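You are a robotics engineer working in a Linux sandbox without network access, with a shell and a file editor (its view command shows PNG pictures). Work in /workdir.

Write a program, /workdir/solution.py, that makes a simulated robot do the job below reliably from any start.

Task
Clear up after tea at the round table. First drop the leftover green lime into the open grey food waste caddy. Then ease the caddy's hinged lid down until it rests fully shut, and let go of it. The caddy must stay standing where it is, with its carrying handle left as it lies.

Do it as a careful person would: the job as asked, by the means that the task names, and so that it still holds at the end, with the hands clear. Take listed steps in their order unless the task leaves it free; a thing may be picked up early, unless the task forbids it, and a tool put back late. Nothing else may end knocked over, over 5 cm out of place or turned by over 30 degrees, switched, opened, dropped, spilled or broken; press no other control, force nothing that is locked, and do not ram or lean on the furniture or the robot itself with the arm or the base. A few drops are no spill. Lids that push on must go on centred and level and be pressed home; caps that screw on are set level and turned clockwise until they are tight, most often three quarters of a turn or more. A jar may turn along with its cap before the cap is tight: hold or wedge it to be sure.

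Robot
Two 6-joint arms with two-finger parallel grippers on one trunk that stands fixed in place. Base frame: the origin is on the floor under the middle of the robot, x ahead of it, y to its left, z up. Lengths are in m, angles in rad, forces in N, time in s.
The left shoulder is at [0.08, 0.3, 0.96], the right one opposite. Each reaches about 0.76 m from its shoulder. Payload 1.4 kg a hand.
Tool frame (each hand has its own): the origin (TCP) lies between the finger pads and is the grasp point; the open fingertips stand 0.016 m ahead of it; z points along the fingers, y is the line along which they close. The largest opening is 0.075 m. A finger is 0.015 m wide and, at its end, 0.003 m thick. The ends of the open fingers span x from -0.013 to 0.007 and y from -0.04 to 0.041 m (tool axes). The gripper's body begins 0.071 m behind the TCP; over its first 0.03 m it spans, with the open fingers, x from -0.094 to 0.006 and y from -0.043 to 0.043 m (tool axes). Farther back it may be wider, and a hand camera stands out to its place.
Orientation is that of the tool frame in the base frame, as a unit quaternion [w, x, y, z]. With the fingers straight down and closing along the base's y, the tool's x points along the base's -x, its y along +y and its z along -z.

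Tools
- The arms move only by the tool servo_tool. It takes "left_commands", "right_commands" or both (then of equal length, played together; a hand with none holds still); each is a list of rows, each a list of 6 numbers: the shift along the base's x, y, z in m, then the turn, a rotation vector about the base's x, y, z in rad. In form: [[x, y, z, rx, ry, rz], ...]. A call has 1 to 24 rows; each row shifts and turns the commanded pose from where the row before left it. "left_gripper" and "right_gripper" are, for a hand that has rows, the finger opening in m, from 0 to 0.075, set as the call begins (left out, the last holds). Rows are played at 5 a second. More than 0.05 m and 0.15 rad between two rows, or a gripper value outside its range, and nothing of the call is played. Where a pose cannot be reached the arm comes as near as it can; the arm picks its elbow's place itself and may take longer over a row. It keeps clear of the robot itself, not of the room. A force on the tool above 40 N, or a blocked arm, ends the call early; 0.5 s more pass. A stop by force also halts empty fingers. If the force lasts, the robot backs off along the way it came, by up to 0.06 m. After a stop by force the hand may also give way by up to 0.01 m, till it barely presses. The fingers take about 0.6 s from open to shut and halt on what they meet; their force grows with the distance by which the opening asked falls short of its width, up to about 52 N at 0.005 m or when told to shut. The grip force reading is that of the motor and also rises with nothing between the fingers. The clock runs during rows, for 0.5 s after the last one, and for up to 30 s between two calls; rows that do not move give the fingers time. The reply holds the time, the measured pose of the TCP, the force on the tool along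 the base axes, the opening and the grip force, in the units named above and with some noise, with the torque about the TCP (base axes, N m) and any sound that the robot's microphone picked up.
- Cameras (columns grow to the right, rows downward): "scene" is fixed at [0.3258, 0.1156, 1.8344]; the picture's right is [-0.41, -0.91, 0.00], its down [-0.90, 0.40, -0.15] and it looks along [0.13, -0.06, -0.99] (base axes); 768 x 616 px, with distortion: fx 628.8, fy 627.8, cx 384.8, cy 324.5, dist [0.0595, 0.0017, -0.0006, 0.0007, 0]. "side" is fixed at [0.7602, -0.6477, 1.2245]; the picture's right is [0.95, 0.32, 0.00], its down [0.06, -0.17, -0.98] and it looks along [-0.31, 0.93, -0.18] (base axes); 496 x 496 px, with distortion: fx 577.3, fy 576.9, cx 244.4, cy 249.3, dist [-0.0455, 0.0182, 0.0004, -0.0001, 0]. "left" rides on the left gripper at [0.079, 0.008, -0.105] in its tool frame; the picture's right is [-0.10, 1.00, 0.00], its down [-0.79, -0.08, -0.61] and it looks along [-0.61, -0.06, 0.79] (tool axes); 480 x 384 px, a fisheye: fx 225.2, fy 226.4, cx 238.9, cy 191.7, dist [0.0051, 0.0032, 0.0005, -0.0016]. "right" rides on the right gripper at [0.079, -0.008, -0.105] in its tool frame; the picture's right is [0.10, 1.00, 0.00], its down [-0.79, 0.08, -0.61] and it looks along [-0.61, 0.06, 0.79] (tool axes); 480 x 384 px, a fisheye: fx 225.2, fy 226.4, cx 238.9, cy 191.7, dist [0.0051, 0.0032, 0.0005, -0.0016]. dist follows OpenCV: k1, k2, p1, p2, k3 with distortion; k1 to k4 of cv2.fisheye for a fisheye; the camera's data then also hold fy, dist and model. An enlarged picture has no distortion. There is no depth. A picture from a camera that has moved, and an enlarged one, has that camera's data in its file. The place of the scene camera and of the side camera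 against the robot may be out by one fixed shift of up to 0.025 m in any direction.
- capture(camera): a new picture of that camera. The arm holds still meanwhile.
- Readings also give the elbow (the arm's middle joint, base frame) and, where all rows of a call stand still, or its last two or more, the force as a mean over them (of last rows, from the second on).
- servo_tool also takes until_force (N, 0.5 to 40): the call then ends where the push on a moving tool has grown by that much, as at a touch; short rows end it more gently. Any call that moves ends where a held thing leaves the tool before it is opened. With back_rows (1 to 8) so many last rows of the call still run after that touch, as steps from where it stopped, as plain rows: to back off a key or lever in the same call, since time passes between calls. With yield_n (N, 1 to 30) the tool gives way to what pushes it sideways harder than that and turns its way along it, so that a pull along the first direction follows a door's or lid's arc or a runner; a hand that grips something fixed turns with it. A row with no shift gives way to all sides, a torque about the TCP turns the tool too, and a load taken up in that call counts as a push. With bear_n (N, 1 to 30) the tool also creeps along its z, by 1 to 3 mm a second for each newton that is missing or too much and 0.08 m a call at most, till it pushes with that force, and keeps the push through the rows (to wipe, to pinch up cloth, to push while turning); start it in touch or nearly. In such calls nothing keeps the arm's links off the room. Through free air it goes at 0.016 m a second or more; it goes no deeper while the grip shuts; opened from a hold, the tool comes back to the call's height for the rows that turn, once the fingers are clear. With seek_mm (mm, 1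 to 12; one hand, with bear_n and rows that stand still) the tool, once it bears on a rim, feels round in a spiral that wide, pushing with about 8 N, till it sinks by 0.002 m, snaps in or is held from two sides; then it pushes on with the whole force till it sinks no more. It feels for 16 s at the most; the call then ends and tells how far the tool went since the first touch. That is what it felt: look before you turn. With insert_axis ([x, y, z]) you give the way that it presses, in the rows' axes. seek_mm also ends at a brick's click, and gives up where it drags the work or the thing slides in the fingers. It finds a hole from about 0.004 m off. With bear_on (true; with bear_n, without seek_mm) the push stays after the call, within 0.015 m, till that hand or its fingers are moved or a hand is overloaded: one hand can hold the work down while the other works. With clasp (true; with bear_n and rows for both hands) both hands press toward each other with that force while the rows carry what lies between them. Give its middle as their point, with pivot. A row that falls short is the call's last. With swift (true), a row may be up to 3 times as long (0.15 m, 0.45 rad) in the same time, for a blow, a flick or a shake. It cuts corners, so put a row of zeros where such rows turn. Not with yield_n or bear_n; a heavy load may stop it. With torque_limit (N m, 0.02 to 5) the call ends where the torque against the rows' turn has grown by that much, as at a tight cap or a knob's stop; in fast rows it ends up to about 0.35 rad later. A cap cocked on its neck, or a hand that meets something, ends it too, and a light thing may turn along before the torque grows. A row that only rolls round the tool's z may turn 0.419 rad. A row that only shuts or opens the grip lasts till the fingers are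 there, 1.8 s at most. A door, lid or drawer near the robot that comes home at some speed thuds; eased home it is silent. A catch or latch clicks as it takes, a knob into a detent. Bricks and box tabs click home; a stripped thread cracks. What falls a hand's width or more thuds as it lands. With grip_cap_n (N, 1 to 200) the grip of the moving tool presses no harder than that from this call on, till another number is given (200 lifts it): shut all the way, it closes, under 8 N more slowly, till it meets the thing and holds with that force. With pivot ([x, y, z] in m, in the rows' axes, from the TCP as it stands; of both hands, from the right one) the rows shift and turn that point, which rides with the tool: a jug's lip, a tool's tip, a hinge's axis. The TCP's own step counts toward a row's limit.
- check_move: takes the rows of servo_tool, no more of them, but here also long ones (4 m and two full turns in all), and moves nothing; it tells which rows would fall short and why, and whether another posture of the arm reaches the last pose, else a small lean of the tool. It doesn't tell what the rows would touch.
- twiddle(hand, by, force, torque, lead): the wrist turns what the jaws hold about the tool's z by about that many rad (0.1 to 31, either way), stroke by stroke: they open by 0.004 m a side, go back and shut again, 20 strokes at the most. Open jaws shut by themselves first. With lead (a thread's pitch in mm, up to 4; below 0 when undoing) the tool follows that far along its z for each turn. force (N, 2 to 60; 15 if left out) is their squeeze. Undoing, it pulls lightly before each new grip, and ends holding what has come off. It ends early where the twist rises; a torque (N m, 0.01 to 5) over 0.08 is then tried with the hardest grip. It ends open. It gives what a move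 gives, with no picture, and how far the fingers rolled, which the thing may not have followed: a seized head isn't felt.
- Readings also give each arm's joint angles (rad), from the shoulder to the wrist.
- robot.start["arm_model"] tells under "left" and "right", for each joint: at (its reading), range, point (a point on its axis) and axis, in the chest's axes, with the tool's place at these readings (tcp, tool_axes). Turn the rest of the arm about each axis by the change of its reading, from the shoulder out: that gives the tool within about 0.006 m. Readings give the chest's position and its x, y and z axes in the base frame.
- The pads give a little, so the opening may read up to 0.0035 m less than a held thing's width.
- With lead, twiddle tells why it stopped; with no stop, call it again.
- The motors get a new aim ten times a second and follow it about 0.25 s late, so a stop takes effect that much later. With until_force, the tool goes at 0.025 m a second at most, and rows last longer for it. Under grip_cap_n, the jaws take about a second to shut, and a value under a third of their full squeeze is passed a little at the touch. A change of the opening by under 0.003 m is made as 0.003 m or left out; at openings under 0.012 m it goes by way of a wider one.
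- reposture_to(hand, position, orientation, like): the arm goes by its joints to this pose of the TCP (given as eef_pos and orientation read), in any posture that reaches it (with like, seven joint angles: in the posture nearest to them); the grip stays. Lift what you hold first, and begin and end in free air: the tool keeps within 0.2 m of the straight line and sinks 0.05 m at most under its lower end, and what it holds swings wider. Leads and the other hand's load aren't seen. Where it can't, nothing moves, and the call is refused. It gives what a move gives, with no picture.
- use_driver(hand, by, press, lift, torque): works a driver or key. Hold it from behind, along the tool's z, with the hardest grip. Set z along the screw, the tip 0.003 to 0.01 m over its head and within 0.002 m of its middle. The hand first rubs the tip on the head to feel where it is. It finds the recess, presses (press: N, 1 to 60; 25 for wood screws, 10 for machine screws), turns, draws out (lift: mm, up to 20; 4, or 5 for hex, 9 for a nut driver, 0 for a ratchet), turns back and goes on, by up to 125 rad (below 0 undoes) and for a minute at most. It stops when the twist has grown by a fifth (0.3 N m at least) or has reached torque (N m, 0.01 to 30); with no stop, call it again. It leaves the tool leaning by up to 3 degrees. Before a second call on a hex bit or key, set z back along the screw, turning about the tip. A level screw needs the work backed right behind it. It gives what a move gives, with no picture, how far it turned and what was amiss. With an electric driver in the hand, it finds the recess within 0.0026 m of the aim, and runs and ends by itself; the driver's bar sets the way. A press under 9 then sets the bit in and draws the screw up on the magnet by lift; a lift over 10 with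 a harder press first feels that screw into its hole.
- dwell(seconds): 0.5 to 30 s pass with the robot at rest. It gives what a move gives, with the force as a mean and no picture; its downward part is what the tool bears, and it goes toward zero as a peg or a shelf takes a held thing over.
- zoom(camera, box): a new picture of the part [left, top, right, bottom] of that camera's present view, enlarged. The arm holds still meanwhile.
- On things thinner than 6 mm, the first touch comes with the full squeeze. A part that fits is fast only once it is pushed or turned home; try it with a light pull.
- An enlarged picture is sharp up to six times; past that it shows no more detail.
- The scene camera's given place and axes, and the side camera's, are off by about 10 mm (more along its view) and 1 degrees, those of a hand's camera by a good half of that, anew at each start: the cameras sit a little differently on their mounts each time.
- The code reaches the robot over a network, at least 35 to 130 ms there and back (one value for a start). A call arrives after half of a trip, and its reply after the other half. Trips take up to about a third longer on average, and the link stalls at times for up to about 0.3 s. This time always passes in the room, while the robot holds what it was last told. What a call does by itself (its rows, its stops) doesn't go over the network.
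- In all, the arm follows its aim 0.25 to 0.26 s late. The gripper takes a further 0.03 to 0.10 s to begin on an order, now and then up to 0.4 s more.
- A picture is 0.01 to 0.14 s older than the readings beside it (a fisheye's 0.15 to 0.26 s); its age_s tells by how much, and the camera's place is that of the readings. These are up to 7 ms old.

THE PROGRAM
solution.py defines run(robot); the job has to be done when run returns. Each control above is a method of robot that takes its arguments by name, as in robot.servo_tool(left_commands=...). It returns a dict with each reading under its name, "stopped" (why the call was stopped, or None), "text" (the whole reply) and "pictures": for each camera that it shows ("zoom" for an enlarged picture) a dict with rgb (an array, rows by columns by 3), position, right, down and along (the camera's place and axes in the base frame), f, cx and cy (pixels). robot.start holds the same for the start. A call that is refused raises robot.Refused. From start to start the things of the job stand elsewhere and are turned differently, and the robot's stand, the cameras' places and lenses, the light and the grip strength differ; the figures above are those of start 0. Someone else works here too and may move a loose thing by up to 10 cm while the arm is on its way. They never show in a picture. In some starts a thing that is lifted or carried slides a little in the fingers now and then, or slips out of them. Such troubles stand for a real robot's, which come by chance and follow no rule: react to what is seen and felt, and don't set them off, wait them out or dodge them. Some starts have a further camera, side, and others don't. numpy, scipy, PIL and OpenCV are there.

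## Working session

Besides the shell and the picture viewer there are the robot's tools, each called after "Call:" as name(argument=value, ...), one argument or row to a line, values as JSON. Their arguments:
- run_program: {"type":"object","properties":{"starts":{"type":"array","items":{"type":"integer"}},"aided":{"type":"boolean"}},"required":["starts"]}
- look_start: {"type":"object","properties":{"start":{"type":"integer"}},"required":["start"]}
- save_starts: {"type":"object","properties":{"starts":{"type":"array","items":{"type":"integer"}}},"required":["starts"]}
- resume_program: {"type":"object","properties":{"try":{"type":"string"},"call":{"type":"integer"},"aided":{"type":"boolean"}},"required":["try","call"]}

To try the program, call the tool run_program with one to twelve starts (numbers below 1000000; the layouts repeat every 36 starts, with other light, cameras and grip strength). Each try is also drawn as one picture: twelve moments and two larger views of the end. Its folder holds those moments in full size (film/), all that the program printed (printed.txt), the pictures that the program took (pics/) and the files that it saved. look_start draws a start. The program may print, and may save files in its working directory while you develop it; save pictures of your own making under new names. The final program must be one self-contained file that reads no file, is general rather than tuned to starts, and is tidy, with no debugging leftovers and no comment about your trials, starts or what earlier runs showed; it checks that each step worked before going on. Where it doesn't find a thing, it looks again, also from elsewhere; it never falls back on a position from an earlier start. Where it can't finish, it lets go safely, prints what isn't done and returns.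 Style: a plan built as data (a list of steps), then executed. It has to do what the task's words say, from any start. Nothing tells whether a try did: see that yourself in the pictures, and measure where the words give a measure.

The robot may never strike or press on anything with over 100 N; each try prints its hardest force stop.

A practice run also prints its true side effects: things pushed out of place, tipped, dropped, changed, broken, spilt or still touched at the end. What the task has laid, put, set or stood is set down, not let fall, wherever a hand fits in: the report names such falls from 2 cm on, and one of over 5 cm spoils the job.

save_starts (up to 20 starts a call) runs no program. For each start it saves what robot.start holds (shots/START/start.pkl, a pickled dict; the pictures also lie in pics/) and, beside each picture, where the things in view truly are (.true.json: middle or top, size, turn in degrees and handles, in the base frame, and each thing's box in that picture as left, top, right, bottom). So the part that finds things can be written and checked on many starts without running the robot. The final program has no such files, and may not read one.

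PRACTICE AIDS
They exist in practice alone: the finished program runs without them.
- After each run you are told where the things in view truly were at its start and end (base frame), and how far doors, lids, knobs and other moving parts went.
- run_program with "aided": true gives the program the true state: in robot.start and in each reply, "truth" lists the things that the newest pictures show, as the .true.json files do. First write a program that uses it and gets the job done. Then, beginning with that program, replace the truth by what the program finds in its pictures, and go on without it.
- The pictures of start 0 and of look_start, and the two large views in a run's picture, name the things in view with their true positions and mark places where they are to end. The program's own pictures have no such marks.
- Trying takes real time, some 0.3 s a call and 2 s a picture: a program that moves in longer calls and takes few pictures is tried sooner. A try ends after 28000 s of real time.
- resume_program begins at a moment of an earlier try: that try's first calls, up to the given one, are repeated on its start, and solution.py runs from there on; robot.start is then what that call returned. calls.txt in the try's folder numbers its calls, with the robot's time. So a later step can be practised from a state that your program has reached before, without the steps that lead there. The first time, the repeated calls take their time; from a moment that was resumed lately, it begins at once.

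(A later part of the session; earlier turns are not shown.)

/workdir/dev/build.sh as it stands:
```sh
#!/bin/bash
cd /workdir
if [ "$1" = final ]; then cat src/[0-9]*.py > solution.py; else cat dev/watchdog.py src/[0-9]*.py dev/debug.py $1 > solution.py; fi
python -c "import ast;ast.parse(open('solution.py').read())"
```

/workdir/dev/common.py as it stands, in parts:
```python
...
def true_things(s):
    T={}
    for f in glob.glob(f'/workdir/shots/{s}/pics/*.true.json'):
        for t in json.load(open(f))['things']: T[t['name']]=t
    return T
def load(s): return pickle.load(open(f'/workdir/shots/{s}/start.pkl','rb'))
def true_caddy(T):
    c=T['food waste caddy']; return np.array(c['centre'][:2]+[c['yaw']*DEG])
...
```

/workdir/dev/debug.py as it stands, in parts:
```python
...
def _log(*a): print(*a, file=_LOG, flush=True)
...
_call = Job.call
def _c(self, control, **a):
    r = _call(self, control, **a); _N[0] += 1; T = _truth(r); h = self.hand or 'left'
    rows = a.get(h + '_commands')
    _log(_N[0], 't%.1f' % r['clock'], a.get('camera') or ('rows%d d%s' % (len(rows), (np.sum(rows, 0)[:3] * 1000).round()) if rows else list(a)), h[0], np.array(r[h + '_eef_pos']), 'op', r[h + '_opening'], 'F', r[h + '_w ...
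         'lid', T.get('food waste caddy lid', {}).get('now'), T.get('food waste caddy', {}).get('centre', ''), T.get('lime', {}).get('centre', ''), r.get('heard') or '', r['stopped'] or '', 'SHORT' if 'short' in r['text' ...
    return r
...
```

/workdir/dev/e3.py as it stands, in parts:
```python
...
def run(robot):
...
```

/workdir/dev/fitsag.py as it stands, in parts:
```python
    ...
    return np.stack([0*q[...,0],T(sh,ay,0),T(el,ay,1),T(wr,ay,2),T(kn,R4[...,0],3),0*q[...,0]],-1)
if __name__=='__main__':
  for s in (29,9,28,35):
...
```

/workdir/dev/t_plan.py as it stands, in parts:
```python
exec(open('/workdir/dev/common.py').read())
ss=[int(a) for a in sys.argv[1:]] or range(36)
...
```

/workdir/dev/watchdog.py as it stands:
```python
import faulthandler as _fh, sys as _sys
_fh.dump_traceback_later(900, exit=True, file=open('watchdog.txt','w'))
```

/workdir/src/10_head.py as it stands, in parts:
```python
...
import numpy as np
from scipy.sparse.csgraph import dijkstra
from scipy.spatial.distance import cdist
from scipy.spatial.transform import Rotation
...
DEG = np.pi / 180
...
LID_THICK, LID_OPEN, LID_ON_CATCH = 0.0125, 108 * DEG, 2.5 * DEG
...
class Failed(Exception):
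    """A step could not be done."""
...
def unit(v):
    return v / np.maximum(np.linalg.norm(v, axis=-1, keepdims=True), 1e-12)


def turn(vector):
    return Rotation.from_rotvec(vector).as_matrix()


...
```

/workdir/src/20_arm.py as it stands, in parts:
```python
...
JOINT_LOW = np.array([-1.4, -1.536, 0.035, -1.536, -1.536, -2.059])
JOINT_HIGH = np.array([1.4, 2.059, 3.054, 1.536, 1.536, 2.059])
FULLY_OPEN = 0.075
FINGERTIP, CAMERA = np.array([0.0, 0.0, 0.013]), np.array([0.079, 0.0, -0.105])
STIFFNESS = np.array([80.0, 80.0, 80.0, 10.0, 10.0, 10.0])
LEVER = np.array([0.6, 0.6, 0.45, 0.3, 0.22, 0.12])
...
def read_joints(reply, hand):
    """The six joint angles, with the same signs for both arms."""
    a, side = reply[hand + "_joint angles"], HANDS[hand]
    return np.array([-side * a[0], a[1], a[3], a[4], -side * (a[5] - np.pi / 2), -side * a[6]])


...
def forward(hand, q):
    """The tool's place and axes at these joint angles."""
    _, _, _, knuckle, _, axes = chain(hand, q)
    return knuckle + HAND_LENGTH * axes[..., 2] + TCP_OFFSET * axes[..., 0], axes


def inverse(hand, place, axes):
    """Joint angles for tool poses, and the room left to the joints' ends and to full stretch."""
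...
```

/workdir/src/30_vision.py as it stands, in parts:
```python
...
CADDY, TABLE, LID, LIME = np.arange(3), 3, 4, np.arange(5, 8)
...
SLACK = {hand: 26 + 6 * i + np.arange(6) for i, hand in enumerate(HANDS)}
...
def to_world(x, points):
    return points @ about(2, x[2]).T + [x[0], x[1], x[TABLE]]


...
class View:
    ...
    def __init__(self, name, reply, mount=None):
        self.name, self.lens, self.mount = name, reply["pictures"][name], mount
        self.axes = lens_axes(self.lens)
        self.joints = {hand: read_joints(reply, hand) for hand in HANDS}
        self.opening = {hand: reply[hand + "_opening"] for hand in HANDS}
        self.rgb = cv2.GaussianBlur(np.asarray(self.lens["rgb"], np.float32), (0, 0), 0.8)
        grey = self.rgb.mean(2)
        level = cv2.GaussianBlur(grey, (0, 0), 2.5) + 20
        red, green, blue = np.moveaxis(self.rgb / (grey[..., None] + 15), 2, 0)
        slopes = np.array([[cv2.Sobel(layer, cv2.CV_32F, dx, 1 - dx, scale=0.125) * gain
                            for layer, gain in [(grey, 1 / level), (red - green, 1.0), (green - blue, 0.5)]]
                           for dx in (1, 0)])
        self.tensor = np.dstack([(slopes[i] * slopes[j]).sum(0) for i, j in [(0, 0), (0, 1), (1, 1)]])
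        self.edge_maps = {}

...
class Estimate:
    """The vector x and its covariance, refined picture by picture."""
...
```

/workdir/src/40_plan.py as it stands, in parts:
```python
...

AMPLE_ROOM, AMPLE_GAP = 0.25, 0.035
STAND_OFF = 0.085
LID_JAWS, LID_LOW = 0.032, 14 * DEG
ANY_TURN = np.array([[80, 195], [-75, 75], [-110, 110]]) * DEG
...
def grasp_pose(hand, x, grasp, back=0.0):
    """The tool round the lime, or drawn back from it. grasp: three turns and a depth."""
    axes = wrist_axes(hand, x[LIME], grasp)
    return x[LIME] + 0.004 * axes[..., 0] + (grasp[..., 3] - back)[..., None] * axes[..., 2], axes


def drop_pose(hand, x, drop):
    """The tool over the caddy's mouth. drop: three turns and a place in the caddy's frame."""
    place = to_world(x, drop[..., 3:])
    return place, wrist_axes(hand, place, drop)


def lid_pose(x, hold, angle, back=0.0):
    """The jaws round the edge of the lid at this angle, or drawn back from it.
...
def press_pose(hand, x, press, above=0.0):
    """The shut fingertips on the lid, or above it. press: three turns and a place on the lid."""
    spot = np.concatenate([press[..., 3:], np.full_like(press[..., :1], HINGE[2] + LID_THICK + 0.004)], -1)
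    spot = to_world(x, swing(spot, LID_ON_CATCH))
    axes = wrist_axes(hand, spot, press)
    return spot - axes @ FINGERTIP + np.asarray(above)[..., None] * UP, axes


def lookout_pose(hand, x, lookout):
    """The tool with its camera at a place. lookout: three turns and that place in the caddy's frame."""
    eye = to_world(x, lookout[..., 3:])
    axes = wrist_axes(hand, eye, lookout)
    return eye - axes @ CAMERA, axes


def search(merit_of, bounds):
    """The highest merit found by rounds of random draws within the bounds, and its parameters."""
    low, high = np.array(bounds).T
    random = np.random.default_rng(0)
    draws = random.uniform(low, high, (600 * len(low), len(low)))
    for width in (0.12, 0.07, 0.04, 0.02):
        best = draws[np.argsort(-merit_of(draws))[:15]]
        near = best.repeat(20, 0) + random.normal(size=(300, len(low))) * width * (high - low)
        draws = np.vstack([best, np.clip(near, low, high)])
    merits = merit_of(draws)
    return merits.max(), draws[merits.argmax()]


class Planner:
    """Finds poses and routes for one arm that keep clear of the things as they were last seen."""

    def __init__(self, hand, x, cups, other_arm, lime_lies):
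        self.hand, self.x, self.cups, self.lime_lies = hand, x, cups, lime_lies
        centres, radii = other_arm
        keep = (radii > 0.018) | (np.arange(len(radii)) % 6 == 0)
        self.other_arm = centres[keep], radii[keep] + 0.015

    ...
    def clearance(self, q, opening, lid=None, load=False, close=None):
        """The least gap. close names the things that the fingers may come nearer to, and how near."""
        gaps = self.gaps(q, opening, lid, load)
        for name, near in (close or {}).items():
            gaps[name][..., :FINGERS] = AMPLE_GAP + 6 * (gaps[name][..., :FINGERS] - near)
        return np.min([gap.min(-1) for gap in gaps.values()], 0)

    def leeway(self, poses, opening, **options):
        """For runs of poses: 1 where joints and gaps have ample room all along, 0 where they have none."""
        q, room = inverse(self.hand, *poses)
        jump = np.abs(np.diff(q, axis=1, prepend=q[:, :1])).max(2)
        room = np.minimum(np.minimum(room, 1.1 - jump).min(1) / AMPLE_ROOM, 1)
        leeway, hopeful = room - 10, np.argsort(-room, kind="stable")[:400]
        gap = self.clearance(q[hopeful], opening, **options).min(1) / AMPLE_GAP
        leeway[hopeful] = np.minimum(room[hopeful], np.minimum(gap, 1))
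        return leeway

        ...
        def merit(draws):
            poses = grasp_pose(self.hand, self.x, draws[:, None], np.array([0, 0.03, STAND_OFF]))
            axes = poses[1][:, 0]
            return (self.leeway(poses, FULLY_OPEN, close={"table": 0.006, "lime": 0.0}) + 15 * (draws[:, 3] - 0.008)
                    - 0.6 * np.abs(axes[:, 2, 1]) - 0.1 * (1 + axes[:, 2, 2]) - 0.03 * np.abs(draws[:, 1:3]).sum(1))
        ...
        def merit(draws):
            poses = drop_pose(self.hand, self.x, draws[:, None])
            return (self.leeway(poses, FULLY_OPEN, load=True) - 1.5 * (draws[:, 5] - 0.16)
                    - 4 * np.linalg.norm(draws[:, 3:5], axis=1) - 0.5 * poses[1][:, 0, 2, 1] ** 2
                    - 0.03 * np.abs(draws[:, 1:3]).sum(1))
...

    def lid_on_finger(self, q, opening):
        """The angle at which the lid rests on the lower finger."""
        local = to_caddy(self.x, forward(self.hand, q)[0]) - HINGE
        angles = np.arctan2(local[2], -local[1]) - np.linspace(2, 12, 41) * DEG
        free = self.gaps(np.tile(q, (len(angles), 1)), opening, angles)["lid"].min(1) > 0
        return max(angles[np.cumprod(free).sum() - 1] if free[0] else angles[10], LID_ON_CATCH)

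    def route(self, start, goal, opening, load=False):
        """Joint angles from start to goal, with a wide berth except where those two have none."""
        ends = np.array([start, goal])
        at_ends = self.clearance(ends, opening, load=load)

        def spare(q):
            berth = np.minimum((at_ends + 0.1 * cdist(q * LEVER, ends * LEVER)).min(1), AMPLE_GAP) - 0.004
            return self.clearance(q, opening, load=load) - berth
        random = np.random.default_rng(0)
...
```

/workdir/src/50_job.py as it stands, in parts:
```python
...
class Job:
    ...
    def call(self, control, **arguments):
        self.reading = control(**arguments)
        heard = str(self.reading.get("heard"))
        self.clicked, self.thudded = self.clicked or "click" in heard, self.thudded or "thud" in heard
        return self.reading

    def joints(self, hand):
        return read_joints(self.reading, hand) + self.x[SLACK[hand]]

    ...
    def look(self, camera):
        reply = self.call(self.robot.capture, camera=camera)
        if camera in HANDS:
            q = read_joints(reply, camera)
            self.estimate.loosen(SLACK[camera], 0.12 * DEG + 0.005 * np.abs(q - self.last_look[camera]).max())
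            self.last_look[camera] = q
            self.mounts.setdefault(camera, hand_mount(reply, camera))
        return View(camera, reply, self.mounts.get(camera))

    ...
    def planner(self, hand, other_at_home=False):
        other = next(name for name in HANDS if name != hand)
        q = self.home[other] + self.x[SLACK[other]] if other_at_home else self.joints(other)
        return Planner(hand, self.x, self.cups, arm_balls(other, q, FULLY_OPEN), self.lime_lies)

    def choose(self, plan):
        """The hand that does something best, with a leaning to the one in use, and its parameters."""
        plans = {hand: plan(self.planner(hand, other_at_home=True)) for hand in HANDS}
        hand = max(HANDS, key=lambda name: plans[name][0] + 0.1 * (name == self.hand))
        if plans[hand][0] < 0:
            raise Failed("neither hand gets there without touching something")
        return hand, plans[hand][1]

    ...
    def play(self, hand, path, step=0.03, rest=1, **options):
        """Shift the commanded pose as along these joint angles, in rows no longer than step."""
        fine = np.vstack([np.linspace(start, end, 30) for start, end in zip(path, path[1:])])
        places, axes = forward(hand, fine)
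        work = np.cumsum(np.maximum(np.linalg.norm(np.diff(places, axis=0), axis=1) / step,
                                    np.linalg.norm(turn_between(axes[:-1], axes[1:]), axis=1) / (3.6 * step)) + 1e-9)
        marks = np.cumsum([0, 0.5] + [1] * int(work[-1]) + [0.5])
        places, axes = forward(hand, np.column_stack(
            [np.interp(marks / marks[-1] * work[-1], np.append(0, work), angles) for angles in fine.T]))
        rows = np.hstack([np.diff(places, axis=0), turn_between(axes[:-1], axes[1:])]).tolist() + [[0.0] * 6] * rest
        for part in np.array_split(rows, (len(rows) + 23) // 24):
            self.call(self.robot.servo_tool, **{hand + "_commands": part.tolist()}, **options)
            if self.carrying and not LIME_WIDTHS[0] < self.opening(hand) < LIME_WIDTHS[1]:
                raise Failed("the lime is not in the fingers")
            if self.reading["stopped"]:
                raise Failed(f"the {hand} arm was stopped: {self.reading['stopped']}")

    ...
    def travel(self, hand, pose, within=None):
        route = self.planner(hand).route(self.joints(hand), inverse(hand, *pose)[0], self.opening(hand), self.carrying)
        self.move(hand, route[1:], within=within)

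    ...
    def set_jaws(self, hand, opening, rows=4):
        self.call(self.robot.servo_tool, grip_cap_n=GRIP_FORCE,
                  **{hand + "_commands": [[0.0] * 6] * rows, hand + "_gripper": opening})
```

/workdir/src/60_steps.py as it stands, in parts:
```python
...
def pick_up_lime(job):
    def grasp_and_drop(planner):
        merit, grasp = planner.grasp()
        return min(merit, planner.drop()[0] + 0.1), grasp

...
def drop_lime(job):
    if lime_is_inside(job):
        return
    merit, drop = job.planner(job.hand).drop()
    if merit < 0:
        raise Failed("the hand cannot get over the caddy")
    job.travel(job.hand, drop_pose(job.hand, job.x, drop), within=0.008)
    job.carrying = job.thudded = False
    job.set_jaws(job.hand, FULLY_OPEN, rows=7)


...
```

```bash
cd /workdir; printf '\n\n' >> src/30_vision.py; cat > dev/mock.py <<'E'
exec(open('/workdir/dev/common.py').read())
class Refused(Exception): pass
class Mock:
    Refused=Refused
    def __init__(s,n,lime=None):
        s.d=load(n); T=true_things(n); s.caddy=true_caddy(T); s.lime=np.array((T['lime']['centre'][:2] if lime is None else list(lime))+[0.747])
        s.q={h:read_joints(s.d,h) for h in HANDS}; s.cmd={h:list(forward(h,s.q[h])) for h in HANDS}; s.op={h:0.075 for h in HANDS}
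        s.held=None; s.t=0; s.calls=0; s.pics=0; s.minroom=9; s.start=s.reply(); s.push=0
    def reply(s,**k):
        r={'clock':s.t,'stopped':None,'text':'',**k}
        for h,sd in HANDS.items():
            q=s.q[h]; r[h+'_joint angles']=[-sd*q[0],q[1],0,q[2],q[3],np.pi/2-sd*q[4],-sd*q[5]]; r[h+'_opening']=s.op[h]
        return r
    def capture(s,camera): s.pics+=1; return s.reply(pictures={camera:s.d['pictures'][camera]})
    def servo_tool(s,**a):
        s.calls+=1; heard=None
        for h in HANDS:
            rows=a.get(h+'_commands')
            if not rows: continue
            assert 1<=len(rows)<=24
            for r in np.array(rows):
                assert np.linalg.norm(r[:3])<=0.05 and np.linalg.norm(r[3:])<=0.15,r
                s.cmd[h]=[s.cmd[h][0]+r[:3],turn(r[3:])@s.cmd[h][1]]; s.q[h],room=inverse(h,*s.cmd[h]); s.minroom=min(s.minroom,room); s.t+=0.2
            s.t+=0.5
            if h+'_gripper' in a:
                g=a[h+'_gripper']; s.op[h]=g
                if g==0 and np.linalg.norm(s.cmd[h][0]-s.lime)<0.03: s.op[h]=0.047; s.held=h
                elif s.held==h: s.lime=np.r_[s.cmd[h][0][:2],0.75]; s.held=None; heard='thud'
            if s.op[h]==0 and s.cmd[h][0][2]<0.915: heard='click'
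        return s.reply(heard=heard)
class View:
    def __init__(s,name,*a): s.name=name
def sc(self,view): self.x[CADDY]=M.caddy; self.x[SLACK['left']]=0; self.x[SLACK['right']]=0; return True
def sl(self,view): self.x[LIME]=M.lime; return True
Estimate.spot_caddy=sc; Estimate.spot_lime=sl; Estimate.absorb=lambda *a:True
find_cups=lambda v,x:[np.array(t['centre'][:2]) for n,t in true_things(S).items() if 'cup' in n]
_r=Planner.route; notes=[]
def rr(self,*a):
    t=time.time(); p=_r(self,*a); notes.append('%s%d/%.1f/%.1fs'%(self.hand[0],len(p),np.linalg.norm(np.diff(p,axis=0)*LEVER,axis=1).sum(),time.time()-t)); return p
Planner.route=rr
_l=Planner.lid_on_finger
_db=Job.draw_back
def db(self,hand,dist):
    if self.hold is not None: notes.append('rest%.1f'%(self.planner(hand).lid_on_finger(self.joints(hand),LID_JAWS)/DEG))
    _db(self,hand,dist)
Job.draw_back=db
_print=print
def print(*a,**k):
    if not str(a[0]).startswith('Done'): _print(*a,**k)
if __name__=='__main__':
  for S in [int(a) for a in sys.argv[1:]] or range(36):
    M=Mock(S); notes.clear(); t=time.time(); run(M); print(S,'t%.0f calls %d pics %d room %.2f cpu %.0f'%(M.t,M.calls,M.pics,M.minroom,time.time()-t),*notes,flush=True)
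E
timeout 570 python dev/mock.py
```

```text
Traceback (most recent call last):
  File "/workdir/dev/mock.py", line 52, in <module>
    M=Mock(S); notes.clear(); t=time.time(); run(M); print(S,'t%.0f calls %d pics %d room %.2f cpu %.0f'%(M.t,M.calls,M.pics,M.minroom,time.time()-t),*notes,flush=True)
                                             ~~~^^^
  File "/workdir/src/60_steps.py", line 156, in run
    step(job)
    ~~~~^^^^^
  File "/workdir/src/60_steps.py", line 47, in pick_up_lime
    job.travel(hand, grasp_pose(hand, job.x, grasp, STAND_OFF))
    ~~~~~~~~~~^^^^^^^^^^^^^^^^^^^^^^^^^^^^^^^^^^^^^^^^^^^^^^^^^
  File "/workdir/src/50_job.py", line 117, in travel
    self.move(hand, route[1:], within=within)
    ~~~~~~~~~^^^^^^^^^^^^^^^^^^^^^^^^^^^^^^^^
  File "/workdir/src/50_job.py", line 104, in move
    self.play(hand, [read_joints(self.reading, hand), *path], step)
    ~~~~~~~~~^^^^^^^^^^^^^^^^^^^^^^^^^^^^^^^^^^^^^^^^^^^^^^^^^^^^^^
  File "/workdir/src/50_job.py", line 89, in play
    np.linalg.norm(turn_between(axes[:-1], axes[1:]), axis=1) / (3.6 * step)) + 1e-9)
                   ~~~~~~~~~~~~^^^^^^^^^^^^^^^^^^^^^
  File "/workdir/src/10_head.py", line 43, in turn_between
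    return Rotation.from_matrix(end @ start.T).as_rotvec()
                                ~~~~^~~~~~~~~
ValueError: operands could not be broadcast together with remapped shapes [original->remapped]: (59,3,3)->(59,newaxis,newaxis) (3,3,59)->(3,newaxis,newaxis)  and requested shape (3,59)
```

```bash
cd /workdir; sed -i 's/Rotation.from_matrix(end @ start.T)/Rotation.from_matrix(end @ np.swapaxes(start, -1, -2))/' src/10_head.py; timeout 570 python dev/mock.py
```

```text
0 t69 calls 28 pics 15 room 0.23 cpu 3 l3/0.8/0.6s l4/0.7/0.2s l3/0.9/0.0s rest3.8 l3/0.9/0.1s l3/0.6/0.0s
1 t73 calls 33 pics 15 room 0.22 cpu 3 r4/0.7/0.5s r4/0.5/0.1s r3/1.0/0.2s rest3.7 r3/1.3/0.1s r3/0.5/0.0s
2 t67 calls 27 pics 15 room 0.20 cpu 2 r3/0.7/0.1s r3/0.4/0.0s r3/0.4/0.1s l2/0.4/0.0s rest3.4 l3/1.0/0.1s r3/0.4/0.0s r3/0.4/0.0s
3 t79 calls 33 pics 15 room 0.20 cpu 5 l2/0.5/0.0s l4/1.2/0.8s l4/1.0/1.6s r3/0.8/0.0s rest3.1 r4/1.1/0.2s r3/0.4/0.0s
4 t68 calls 30 pics 15 room 0.16 cpu 3 r4/0.8/0.6s r3/0.4/0.1s r4/0.8/0.2s rest3.3 r4/1.2/0.2s r3/0.5/0.0s
5 t64 calls 27 pics 15 room 0.19 cpu 3 l2/0.1/0.0s l3/0.5/0.1s l3/0.7/0.2s rest3.3 l3/1.1/0.1s l3/0.6/0.0s
6 t73 calls 32 pics 15 room 0.20 cpu 4 l3/0.8/0.0s l4/1.2/1.2s l3/1.2/0.2s rest3.0 l3/1.2/0.1s l3/0.7/0.0s
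7 t69 calls 29 pics 15 room 0.17 cpu 4 l2/0.3/0.0s l4/0.9/1.5s l3/0.9/0.2s rest3.1 l4/1.2/0.3s l3/0.6/0.0s
8 t70 calls 30 pics 15 room 0.22 cpu 3 l2/0.3/0.0s l4/0.7/0.3s l3/0.8/0.2s rest3.6 l4/1.1/0.2s l3/0.6/0.0s
9 t66 calls 29 pics 15 room 0.20 cpu 2 l3/0.4/0.0s l3/0.5/0.1s l4/0.8/0.2s rest4.3 l3/1.0/0.1s l3/0.5/0.0s
Could not drop the lime into the caddy: the left arm has no clear way.
10 t11 calls 5 pics 7 room 0.38 cpu 2 l2/0.4/0.0s
11 t70 calls 27 pics 15 room 0.20 cpu 4 l2/0.3/0.0s l4/0.9/1.4s l3/0.8/0.0s rest3.0 l4/1.0/0.4s r3/0.5/0.0s r3/0.5/0.0s
12 t70 calls 27 pics 15 room 0.24 cpu 3 r4/0.8/0.2s r4/0.4/0.1s r4/0.6/0.2s l2/0.6/0.0s rest2.9 l2/0.7/0.0s r3/0.5/0.1s r3/0.4/0.0s
Could not drop the lime into the caddy: the left arm has no clear way.
13 t11 calls 5 pics 7 room 0.49 cpu 2 l2/0.3/0.0s
14 t64 calls 26 pics 15 room 0.16 cpu 4 l2/0.2/0.0s l4/0.5/0.3s l3/0.6/0.1s rest3.1 l3/1.1/0.2s l3/0.6/0.1s
Could not drop the lime into the caddy: the left arm has no clear way.
15 t12 calls 5 pics 7 room 0.50 cpu 3 l2/0.3/0.0s
Could not pick up the lime: neither hand gets there without touching something.
16 t0 calls 0 pics 5 room 9.00 cpu 1
Could not pick up the lime: the right arm has no clear way.
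17 t0 calls 0 pics 5 room 9.00 cpu 3
18 t64 calls 27 pics 15 room 0.22 cpu 3 l2/0.4/0.0s l3/0.7/0.3s l3/0.7/0.2s rest3.2 l3/1.1/0.1s l3/0.5/0.1s
19 t63 calls 26 pics 15 room 0.23 cpu 3 l2/0.5/0.0s l3/0.5/0.1s l3/0.6/0.1s rest3.3 l3/1.1/0.4s r3/0.4/0.0s r3/0.4/0.0s
20 t66 calls 27 pics 15 room 0.22 cpu 3 r3/0.5/0.0s r3/0.4/0.1s r4/0.7/0.2s rest3.2 r3/1.1/0.2s r3/0.6/0.0s
21 t70 calls 28 pics 15 room 0.20 cpu 3 r3/0.8/0.2s r3/0.4/0.1s r3/0.5/0.1s l2/0.4/0.0s rest3.1 l3/1.0/0.1s l3/0.6/0.0s
22 t67 calls 26 pics 15 room 0.21 cpu 2 r3/0.7/0.1s r3/0.5/0.0s r3/0.6/0.1s rest3.3 r3/1.0/0.2s r3/0.6/0.0s
Could not drop the lime into the caddy: the left arm has no clear way.
23 t10 calls 5 pics 7 room 0.50 cpu 2 l2/0.2/0.0s
24 t69 calls 31 pics 15 room 0.20 cpu 3 l2/0.3/0.0s l5/0.6/0.3s l4/0.7/0.3s rest3.5 l3/1.3/0.2s l3/0.6/0.0s
Could not drop the lime into the caddy: the left arm has no clear way.
25 t11 calls 5 pics 7 room 0.47 cpu 3 l2/0.2/0.0s
26 t70 calls 30 pics 15 room 0.24 cpu 3 l2/0.4/0.0s l3/0.4/0.1s l3/0.6/0.1s r3/0.9/0.1s rest4.3 r3/1.2/0.1s r3/0.5/0.0s
27 t66 calls 27 pics 15 room 0.20 cpu 3 l2/0.5/0.0s l4/0.7/0.3s l4/0.6/0.2s rest3.1 l4/1.1/0.4s l3/0.6/0.1s
Could not drop the lime into the caddy: the right arm has no clear way.
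28 t13 calls 5 pics 7 room 0.16 cpu 4 r4/0.9/1.3s
29 t62 calls 26 pics 15 room 0.23 cpu 3 l2/0.3/0.0s l3/0.5/0.2s l4/0.7/0.3s rest3.8 l3/1.0/0.1s r3/0.3/0.0s r3/0.4/0.0s
30 t71 calls 33 pics 15 room 0.20 cpu 4 l2/0.3/0.0s l4/1.1/1.0s l4/1.0/0.3s rest2.9 l3/1.0/0.1s l3/0.8/0.1s
31 t64 calls 26 pics 15 room 0.22 cpu 4 l2/0.7/0.0s l4/0.9/1.2s l3/0.8/0.1s rest3.3 l3/1.1/0.2s r3/0.4/0.1s r3/0.5/0.0s
32 t69 calls 34 pics 15 room 0.20 cpu 3 r3/0.8/0.1s r5/0.6/0.5s r4/0.6/0.2s rest3.8 r3/1.3/0.1s r3/0.6/0.0s
33 t69 calls 27 pics 15 room 0.21 cpu 3 r4/0.7/0.3s r4/0.4/0.1s r3/0.5/0.1s l2/0.5/0.0s rest3.3 l3/0.9/0.1s r3/0.4/0.0s r3/0.4/0.0s
34 t75 calls 32 pics 15 room 0.23 cpu 3 l3/0.9/0.5s l3/0.6/0.1s l3/0.7/0.2s rest2.7 l3/1.2/0.2s l3/0.5/0.0s
35 t70 calls 29 pics 15 room 0.18 cpu 2 l2/0.5/0.0s l3/0.6/0.1s l3/0.6/0.1s r2/0.5/0.0s rest3.2 r4/1.2/0.2s r3/0.6/0.0s
```

```bash
cd /workdir; python - <<'E'
s=open('src/40_plan.py').read()
a=s.index("def search(merit_of"); b=s.index("class Planner")
s=s[:a]+'''def search(rate, bounds):
    """The best parameters within the bounds by rounds of random draws, after their merit.

    rate gives each draw's leeway and cost. The merit is -inf where too little leeway is left.
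    """
    low, high = np.array(bounds).T
    random = np.random.default_rng(0)
    draws = random.uniform(low, high, (600 * len(low), len(low)))
    for width in (0.12, 0.07, 0.04, 0.02, 0.0):
        leeway, cost = rate(draws)
        best = np.argsort(cost - leeway)[:15]
        near = draws[best].repeat(20, 0) + random.normal(size=(300, len(low))) * width * (high - low)
        draws = np.vstack([draws[best], np.clip(near, low, high)])
    return (leeway - cost)[best[0]] if leeway[best[0]] > LEAST_LEEWAY else -np.inf, draws[0]


'''+s[b:]
s=s.replace("AMPLE_ROOM, AMPLE_GAP = 0.25, 0.035","AMPLE_ROOM, AMPLE_GAP, LEAST_LEEWAY = 0.25, 0.035, 0.15")
s=s.replace('''    def __init__(self, hand, x, cups, other_arm, lime_lies):
        self.hand, self.x, self.cups, self.lime_lies = hand, x, cups, lime_lies''','''    def __init__(self, hand, start, x, cups, other_arm, lime_lies):
        self.hand, self.start, self.x, self.cups, self.lime_lies = hand, start, x, cups, lime_lies''')
a=s.index("    def leeway(self"); b=s.index("    def lid_on_finger")
s=s[:a]+'''    def rate(self, poses, cost, opening, **options):
        """For runs of poses: their leeway, and their cost with that of the way there.

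        The leeway is 1 where joints and gaps have ample room all along, and 0 where they have none.
        """
        q, room = inverse(self.hand, *poses)
        jump = np.abs(np.diff(q, axis=1, prepend=q[:, :1])).max(2)
        room = np.minimum(np.minimum(room, 1.1 - jump).min(1) / AMPLE_ROOM, 1)
        leeway, hopeful = room - 10, np.argsort(-room, kind="stable")[:600]
        gap = self.clearance(q[hopeful], opening, **options).min(1) / AMPLE_GAP
        leeway[hopeful] = np.minimum(room[hopeful], gap)
        return leeway, cost + 0.2 * np.linalg.norm((q[:, 0] - self.start) * LEVER, axis=1)

    def grasp(self):
        def rate(draws):
            poses = grasp_pose(self.hand, self.x, draws[:, None], np.array([STAND_OFF, 0.03, 0.0]))
            axes = poses[1][:, 0]
            cost = (0.6 * np.abs(axes[:, 2, 1]) + 0.1 * (1 + axes[:, 2, 2]) + 0.03 * np.abs(draws[:, 1:3]).sum(1)
                    - 15 * draws[:, 3])
            return self.rate(poses, cost, FULLY_OPEN, close={"table": 0.006, "lime": 0.0})
        return search(rate, [*ANY_TURN, [-0.006, 0.008]])

    def drop(self):
        def rate(draws):
            poses = drop_pose(self.hand, self.x, draws[:, None])
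            cost = 1.5 * (draws[:, 5] - 0.16) + 4 * np.linalg.norm(draws[:, 3:5], axis=1) + poses[1][:, 0, 2, 1] ** 2
            return self.rate(poses, cost, FULLY_OPEN, load=True)
        return search(rate, [*ANY_TURN, [-0.04, 0.04], [-0.035, 0.025], [0.16, 0.3]])

    def hold(self):
        angles = np.array([108, 108, 90, 70, 50, 30, 18, 10, 10]) * DEG
        backs = np.array([STAND_OFF, 0, 0, 0, 0, 0, 0, 0, 0.05])

        def rate(draws):
            cost = draws[:, 3:] ** 2 @ [0.15, 0.3, 0.3, 0.15, 0.8, 2.0] - 0.2 * np.minimum(draws[:, 1], 0)
            return self.rate(lid_pose(self.x, draws[:, None], angles, backs), cost, LID_JAWS,
                             lid=angles, close={"lid": 0.004, "body": 0.002})
        turns = np.array([[-50, 50], [-30, 30], [-30, 30], [-50, 50], [-5, 30], [-15, 15]]) * DEG
        return search(rate, [[-1, 1], [-1, 1], [-1, 1], *turns])

    def press(self):
        def rate(draws):
            poses = press_pose(self.hand, self.x, draws[:, None], np.array([0.04, 0.0]))
            cost = 0.5 * (1 + poses[1][:, 0, 2, 2]) + 2 * np.abs(draws[:, 3]) + 4 * (draws[:, 4] + 0.058)
            return self.rate(poses, cost, 0.0, lid=LID_ON_CATCH, close={"lid": -0.001, "body": 0.0, "handle": 0.0})
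        return search(rate, [*ANY_TURN, [-0.055, 0.055], [-0.058, -0.02]])

    def lookout(self, eye, target):
        def rate(draws):
            poses = lookout_pose(self.hand, self.x, draws[:, None])
            sight = unit(to_world(self.x, target) - to_world(self.x, draws[:, 3:]))
            off_middle = np.einsum("ni,nij->nj", sight, poses[1][:, 0]) - [-0.2, 0, 1]
            return self.rate(poses, off_middle ** 2 @ [3, 0.7, 1], FULLY_OPEN)
        return search(rate, [*ANY_TURN, *(np.array(eye)[:, None] + [[-0.04, 0.04], [-0.04, 0.04], [-0.1, 0.1]])])

'''+s[b:]
a=s.index("    def route(self")
s=s[:a]+'''    def route(self, goal, opening, load=False):
        """Joint angles on the way to the goal, with a wide berth except where its two ends have none."""
        ends, random = np.array([self.start, goal]), np.random.default_rng(0)
        at_ends = self.clearance(ends, opening, load=load)

        def advance(start, end):
            """The last clear joint angles on the straight way, and whether those are its end."""
            q = np.linspace(start, end, 2 + int(np.linalg.norm((end - start) * LEVER) / 0.01))
            berth = np.minimum((at_ends + 0.1 * cdist(q * LEVER, ends * LEVER)).min(1), AMPLE_GAP) - 0.004
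            clear = np.cumprod(self.clearance(q, opening, load=load) >= berth).sum()
            return q[max(clear - 1, 0)], clear == len(q)

        def grow(tree, aim):
            """Lengthen the tree's nearest branch toward the aim."""
            branch = tree[np.argmin(cdist([branch[-1] * LEVER for branch in tree], [aim * LEVER]))]
            q, arrived = advance(branch[-1], aim)
            tree.append(branch + [q if arrived else 0.2 * branch[-1] + 0.8 * q])
            return arrived

        def shortened(path):
            for _ in range(120):
                at = np.sort(random.uniform(0, len(path) - 1, 2))
                (i, j), (a, b) = at.astype(int), [path[int(t)] + t % 1 * (path[int(t) + 1] - path[int(t)]) for t in at]
                if i < j and advance(a, b)[1]:
                    path = path[:i + 1] + [a, b] + path[j + 1:]
            return np.array(path)

        if advance(*ends)[1]:
            return ends
        trees, found = [[[self.start]], [[goal]]], []
        for attempt in range(3000):
            side = attempt % 2
            aim = ends[side] + random.uniform() * (ends[1 - side] - ends[side]) + random.normal(size=6) * 0.55
            grow(trees[side], np.clip(aim, EASY_LOW, EASY_HIGH))
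            if grow(trees[1 - side], trees[side][-1][-1]):
                found.append(shortened(trees[0][-1] + trees[1][-1][-2::-1]))
                trees = [[[self.start]], [[goal]]]
                if len(found) == 3 or attempt > 600:
                    break
        if not found:
            raise Failed(f"the {self.hand} arm has no clear way")
        return min(found, key=lambda path: np.linalg.norm(np.diff(path, axis=0) * LEVER, axis=1).sum())


'''
open('src/40_plan.py','w').write(s)
s=open('src/20_arm.py').read()
s=s.replace("FULLY_OPEN = 0.075\n","EASY_LOW, EASY_HIGH = JOINT_LOW + [0.2, 0.2, 0.7, 0.2, 0.2, 0.2], JOINT_HIGH - 0.2\nFULLY_OPEN = 0.075\n")
open('src/20_arm.py','w').write(s)
s=open('src/10_head.py').read().replace("from scipy.sparse.csgraph import dijkstra\n",""); open('src/10_head.py','w').write(s)
s=open('src/50_job.py').read()
s=s.replace("Planner(hand, self.x,","Planner(hand, self.joints(hand), self.x,").replace("if plans[hand][0] < 0:","if np.isinf(plans[hand][0]):")
s=s.replace(".route(self.joints(hand), inverse",".route(inverse").replace("0.1 * (name == self.hand)","0.2 * (name == self.hand)")
open('src/50_job.py','w').write(s)
s=open('src/60_steps.py').read()
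s=s.replace("return min(merit, planner.drop()[0] + 0.1), grasp","return merit + 0.5 * planner.drop()[0], grasp").replace("if merit < 0:","if np.isinf(merit):")
open('src/60_steps.py','w').write(s)
E
sed -i "s/notes.append('%s%d\/%.1f\/%.1fs'%(self.hand\[0\],len(p),/notes.append('%s%.1f\/%.0fs'%(self.hand[0],/" dev/mock.py
(timeout 570 python dev/mock.py $(seq 0 17) > /tmp/m1.txt 2>&1 &) ; timeout 570 python dev/mock.py $(seq 18 35) > /tmp/m2.txt 2>&1; sleep 20; cat /tmp/m1.txt /tmp/m2.txt
```

```text
0 t65 calls 27 pics 15 room 0.23 cpu 5 l0.3/0s l1.0/1s l0.7/1s rest3.0 l0.6/1s l0.6/0s
1 t70 calls 29 pics 15 room 0.30 cpu 6 r0.7/1s r0.4/0s r1.0/1s rest3.5 r1.0/1s r0.4/0s
2 t70 calls 27 pics 15 room 0.27 cpu 6 r0.6/0s r0.4/0s r0.4/0s l0.4/0s rest2.8 l0.9/1s r0.4/0s r0.4/1s
3 t76 calls 31 pics 15 room 0.26 cpu 8 l0.5/0s l1.0/1s l0.9/2s r0.7/0s rest2.9 r0.8/1s r0.3/0s
4 t63 calls 27 pics 15 room 0.23 cpu 5 r0.7/1s r0.4/1s r0.5/1s rest3.0 r0.9/1s r0.4/0s
5 t61 calls 27 pics 15 room 0.21 cpu 8 l0.1/0s l0.4/1s l0.5/1s rest2.8 l1.0/2s l0.5/1s
6 t70 calls 30 pics 15 room 0.22 cpu 8 l0.3/0s l1.3/2s l0.8/1s rest3.0 l0.9/1s l0.6/0s
7 t67 calls 28 pics 15 room 0.24 cpu 5 l0.3/0s l0.9/1s l0.5/0s rest2.6 l0.8/1s l0.6/1s
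8 t65 calls 28 pics 15 room 0.26 cpu 5 l0.3/0s l0.5/1s l0.7/0s rest3.5 l1.0/1s l0.6/0s
9 t64 calls 27 pics 15 room 0.23 cpu 5 l0.4/0s l0.4/1s l0.8/1s rest5.4 l0.8/1s l0.4/0s
10 t69 calls 26 pics 15 room 0.24 cpu 7 l0.3/0s l1.0/1s l0.6/0s rest3.4 l0.9/1s r0.5/0s r0.5/1s
11 t69 calls 26 pics 15 room 0.25 cpu 5 l0.3/0s l0.9/1s l0.6/0s rest3.3 l0.9/1s r0.5/0s r0.5/0s
12 t70 calls 27 pics 15 room 0.26 cpu 5 r0.7/1s r0.4/0s r0.5/0s l0.6/0s rest3.7 l0.8/0s r0.3/0s r0.3/0s
13 t67 calls 29 pics 15 room 0.26 cpu 6 r0.7/1s r0.5/0s r0.5/1s rest3.2 r1.0/1s r0.3/0s
14 t61 calls 27 pics 15 room 0.23 cpu 6 l0.2/0s l0.6/1s l0.5/1s rest2.7 l1.0/2s l0.5/1s
15 t72 calls 30 pics 15 room 0.22 cpu 5 l0.3/0s l1.2/1s l0.9/1s rest3.2 l0.9/1s l0.6/0s
Could not pick up the lime: neither hand gets there without touching something.
16 t0 calls 0 pics 5 room 9.00 cpu 1
17 t69 calls 29 pics 15 room 0.27 cpu 7 r0.9/1s r0.7/1s r0.5/1s rest3.2 r0.9/1s r0.4/0s
18 t69 calls 28 pics 15 room 0.22 cpu 5 l0.2/0s l0.5/1s l0.5/0s rest2.8 l1.1/1s l0.5/0s
19 t65 calls 28 pics 15 room 0.15 cpu 6 r0.5/0s r0.4/0s r0.7/1s rest3.5 r1.0/1s r0.4/0s
20 t64 calls 27 pics 15 room 0.26 cpu 4 r0.5/0s r0.4/0s r0.5/0s rest3.2 r1.0/1s r0.5/0s
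21 t69 calls 28 pics 15 room 0.24 cpu 4 r0.6/0s r0.3/0s r0.4/0s l0.3/0s rest3.3 l0.9/1s l0.6/0s
22 t61 calls 27 pics 15 room 0.21 cpu 6 r0.5/0s r0.5/0s r0.4/1s rest3.2 r0.9/1s r0.6/1s
23 t67 calls 29 pics 15 room 0.23 cpu 8 l0.2/0s l0.9/1s l0.7/1s rest2.7 l1.1/2s l0.7/0s
24 t68 calls 30 pics 15 room 0.11 cpu 5 l0.3/0s l0.5/1s l0.7/1s rest4.3 l1.1/1s l0.6/0s
25 t72 calls 31 pics 15 room 0.26 cpu 8 l0.2/0s l1.0/2s l0.8/1s r0.7/0s rest2.8 r0.8/1s r0.4/0s
26 t69 calls 30 pics 15 room 0.26 cpu 7 l0.3/0s l0.4/0s l0.5/0s r0.7/1s rest2.9 r0.9/2s r0.5/1s
27 t66 calls 28 pics 15 room 0.19 cpu 8 l0.3/0s l0.7/2s l0.5/0s rest3.1 l1.0/1s l0.6/1s
28 t66 calls 29 pics 15 room 0.25 cpu 6 r0.7/1s r0.8/1s r0.5/0s rest2.5 r0.8/1s r0.3/0s
29 t69 calls 27 pics 15 room 0.21 cpu 6 r0.8/1s r0.5/0s r0.3/0s l0.4/0s rest3.4 l1.1/1s r0.3/0s r0.3/0s
30 t71 calls 32 pics 15 room 0.18 cpu 5 l0.3/0s l1.0/1s l0.6/1s rest2.5 l0.6/1s l0.6/0s
31 t60 calls 26 pics 15 room 0.28 cpu 5 l0.6/0s l0.7/1s l0.5/0s rest3.0 l1.1/1s r0.3/0s r0.3/0s
32 t65 calls 30 pics 15 room 0.17 cpu 4 r0.7/1s r0.5/0s r0.6/0s rest4.4 r0.9/1s r0.3/0s
33 t68 calls 27 pics 15 room 0.24 cpu 5 r0.5/0s r0.4/0s r0.4/0s l0.4/0s rest3.1 l1.0/1s r0.3/0s r0.3/0s
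34 t70 calls 30 pics 15 room 0.21 cpu 4 r0.5/0s r0.5/0s r0.5/0s l0.5/0s rest3.2 l1.1/1s l0.5/0s
35 t67 calls 28 pics 15 room 0.30 cpu 4 l0.2/0s l0.6/1s l0.5/0s r0.4/0s rest2.8 r0.9/1s r0.5/0s
```

```bash
cd /workdir; dev/build.sh; grep -n "while" solution.py
```

```text
(no output)
```

Call:
run_program(
  starts=[0,5],
  aided=true,
)

```text
start 0: the program crashed; ended at 0 s after 1 calls; force stops 0; side effects: none; picture: runs/010_start0/film.png
truly, at the start (base frame, m): lime middle [0.333, 0.153, 0.744], turned 72.0 degrees; food waste caddy middle [0.573, 0.025, 0.819], turned 20.0 degrees; food waste caddy lid middle [0.53, 0.148, 1.004], turned to 108.0 degrees (shut 0.0, open 108.0); food waste caddy handle middle [0.542, 0.113, 0.878], turned to -94.0 degrees (shut -94.0, open 94.0); marigold teacup middle [0.829, 0.275, 0.754], turned -43.0 degrees
truly, at the end (base frame, m): lime middle [0.333, 0.153, 0.744], turned 72.0 degrees; food waste caddy middle [0.573, 0.025, 0.819], turned 20.0 degrees; food waste caddy lid middle [0.53, 0.148, 1.004], turned to 108.0 degrees (shut 0.0, open 108.0); food waste caddy handle middle [0.542, 0.113, 0.878], turned to -94.0 degrees (shut -94.0, open 94.0); marigold teacup middle [0.829, 0.275, 0.754], turned -43.0 degrees
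truly, parts that move: food waste caddy lid turns from 0 (shut) to 108 (open) degrees: 108 at the start, 108 to 108 on the way, 108 at the end; food waste caddy handle turns from -94 (shut) to 94 (open) degrees: -94 at the start, -94 to -94 on the way, -94 at the end
Traceback (most recent call last):
  File "solution.py", line 1137, in run
    step(job)
    ~~~~^^^^^
  File "solution.py", line 986, in survey
    views = [job.look(hand) for hand in HANDS]
             ~~~~~~~~^^^^^^
  File "solution.py", line 891, in look
    reply = self.call(self.robot.capture, camera=camera)
  File "solution.py", line 1154, in _c
    _log(_N[0], 't%.1f' % r['clock'], a.get('camera') or ('rows%d d%s' % (len(rows), (np.sum(rows, 0)[:3] * 1000).round()) if rows else list(a)), h[0], np.array(r[h + '_eef_pos']), 'op', r[h + '_opening'], 'F', r[h + '_wrist_force'],
                          ~^^^^^^^^^
KeyError: 'clock'

start 5: the program crashed; ended at 0 s after 1 calls; force stops 0; side effects: none; picture: runs/010_start5/film.png
truly, at the start (base frame, m): lime middle [0.437, 0.243, 0.744], turned 144.0 degrees; food waste caddy middle [0.626, 0.037, 0.819], turned -52.0 degrees; food waste caddy lid middle [0.729, 0.117, 1.004], turned to 108.0 degrees (shut 0.0, open 108.0); food waste caddy handle middle [0.7, 0.095, 0.878], turned to -94.0 degrees (shut -94.0, open 94.0); cornflower teacup middle [0.77, -0.094, 0.754], turned -59.0 degrees; marigold teacup middle [0.829, 0.275, 0.754], turned -43.0 degrees
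truly, at the end (base frame, m): lime middle [0.437, 0.243, 0.744], turned 144.0 degrees; food waste caddy middle [0.626, 0.037, 0.819], turned -52.0 degrees; food waste caddy lid middle [0.729, 0.117, 1.004], turned to 108.0 degrees (shut 0.0, open 108.0); food waste caddy handle middle [0.7, 0.095, 0.878], turned to -94.0 degrees (shut -94.0, open 94.0); cornflower teacup middle [0.77, -0.094, 0.754], turned -59.0 degrees; marigold teacup middle [0.829, 0.275, 0.754], turned -43.0 degrees
truly, parts that move: food waste caddy lid turns from 0 (shut) to 108 (open) degrees: 108 at the start, 108 to 108 on the way, 108 at the end; food waste caddy handle turns from -94 (shut) to 94 (open) degrees: -94 at the start, -94 to -94 on the way, -94 at the end
Traceback (most recent call last):
  File "solution.py", line 1137, in run
    step(job)
    ~~~~^^^^^
  File "solution.py", line 986, in survey
    views = [job.look(hand) for hand in HANDS]
             ~~~~~~~~^^^^^^
  File "solution.py", line 891, in look
    reply = self.call(self.robot.capture, camera=camera)
  File "solution.py", line 1154, in _c
    _log(_N[0], 't%.1f' % r['clock'], a.get('camera') or ('rows%d d%s' % (len(rows), (np.sum(rows, 0)[:3] * 1000).round()) if rows else list(a)), h[0], np.array(r[h + '_eef_pos']), 'op', r[h + '_opening'], 'F', r[h + '_wrist_force'],
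                          ~^^^^^^^^^
KeyError: 'clock'
```

```bash
cd /workdir; python - <<'E'
import pickle
h,log,pics=pickle.load(open('runs/009_start9/log.pkl','rb'))
print({k:(v if k not in('truth',) else '...') for k,v in pics[1][0].items()})
print([k for k in log[0][1]]); print(log[0][1]['text'][:900])
E
```

```text
{'stopped': None, 'text': 'taken', 'taken': '', 'truth': '...'}
['stopped', 'text', 'clock', 'left_eef_pos', 'left_orientation', 'left_wrist_force', 'left_ft_torque', 'left_opening', 'left_grip_force', 'left_joint angles', 'left_elbow', 'right_eef_pos', 'right_orientation', 'right_wrist_force', 'right_ft_torque', 'right_opening', 'right_grip_force', 'right_joint angles', 'right_elbow', "left joints allow a turn about the tool's z of", 'chest position', 'chest axes', 'truth']
clock: 14.8
left_eef_pos: [0.5695, 0.306, 0.9128]
left_orientation: [0.351, 0.373, 0.854, -0.094]
left_wrist_force: [-3.7, -1.5, -0.1]
left_ft_torque: [0.05, 0.11, 0.08]
left_opening: 0.0475
left_grip_force: 21.6
left_joint angles: [-0.115, 0.559, 0.0, 1.48, 0.527, 1.07, -0.789]
left_elbow: [0.2189, 0.318, 1.1841]
right_eef_pos: [0.3968, -0.2976, 0.8842]
right_orientation: [-0.001, -0.004, 1.0, 0.003]
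right_wrist_force: [0.5, -0.4, 0.9]
right_ft_torque: [-0.01, 0.01, -0.02]
right_opening: 0.0749
right_grip_force: 0.0
right_joint angles: [0.003, 0.468, 0.0, 1.628, 1.047, 1.566, -0.003]
right_elbow: [0.199, -0.2991, 1.196]
left joints allow a turn about the tool's z of: [1.222, -2.967]
chest position: [-0.0, 0.0001, 0.9601]
chest axes: [[1.0, 0.0, 0.0], [0.0, 1.0, 0.0], [0.0, 0.0, 1.0]]
```

```bash
cd /workdir; python - <<'E'
s=open('src/50_job.py').read()
s=s.replace('''        self.reading = control(**arguments)
        heard = str(self.reading.get("heard"))
''','''        reply = control(**arguments)
        self.reading, heard = {**self.reading, **reply}, str(reply.get("heard"))
''')
s=s.replace('''        reply = self.call(self.robot.capture, camera=camera)
''','''        if camera in HANDS:
            self.call(self.robot.dwell, seconds=0.5)
        reply = self.call(self.robot.capture, camera=camera)
''')
open('src/50_job.py','w').write(s)
s=open('dev/debug.py').read()
s=s.replace("    r = _call(self, control, **a); _N","    self.reading = {k: v for k, v in self.reading.items() if k != 'heard'}\n    r = _call(self, control, **a); _N")
s=s.replace("    _log(_N[0], 't%.1f'","    if 'seconds' in a and not r.get('heard'): return r\n    _log(_N[0], 't%.1f'")
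open('dev/debug.py','w').write(s)
s=open('dev/mock.py').read()
s=s.replace("    def servo_tool","    def dwell(s,seconds): s.t+=seconds; return s.reply()\n    def servo_tool")
open('dev/mock.py','w').write(s)
E
timeout 100 python dev/mock.py 0; dev/build.sh
```

```text
0 t70 calls 27 pics 15 room 0.23 cpu 6 l0.3/0s l1.0/1s l0.7/1s rest3.0 l0.6/1s l0.6/0s
```

Call:
run_program(
  starts=[0],
  aided=true,
)

```text
start 0: the program ran to its end; ended at 117 s after 63 calls; force stops 0; side effects: none; picture: runs/011_start0/film.png
truly, at the start (base frame, m): lime middle [0.333, 0.153, 0.744], turned 72.0 degrees; food waste caddy middle [0.573, 0.025, 0.819], turned 20.0 degrees; food waste caddy lid middle [0.53, 0.148, 1.004], turned to 108.0 degrees (shut 0.0, open 108.0); food waste caddy handle middle [0.542, 0.113, 0.878], turned to -94.0 degrees (shut -94.0, open 94.0); marigold teacup middle [0.829, 0.275, 0.754], turned -43.0 degrees
truly, at the end (base frame, m): lime middle [0.521, -0.012, 0.749], turned -123.0 degrees; food waste caddy middle [0.57, 0.021, 0.819], turned 17.0 degrees; food waste caddy lid middle [0.57, 0.02, 0.92], turned to -0.0 degrees (shut 0.0, open 108.0); food waste caddy handle middle [0.543, 0.111, 0.878], turned to -94.0 degrees (shut -94.0, open 94.0); marigold teacup middle [0.829, 0.275, 0.754], turned -43.0 degrees
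truly, parts that move: food waste caddy lid turns from 0 (shut) to 108 (open) degrees: 108 at the start, -0 to 108 on the way, -0 at the end; food waste caddy handle turns from -94 (shut) to 94 (open) degrees: -94 at the start, -94 to -94 on the way, -94 at the end
Done: find the caddy.
Done: pick up the lime.
Done: drop the lime into the caddy.
Done: see that the lime is in the caddy.
Done: take the lid's edge.
Done: ease the lid down.
Done: press the lid home.
Done: take the hands clear.
```

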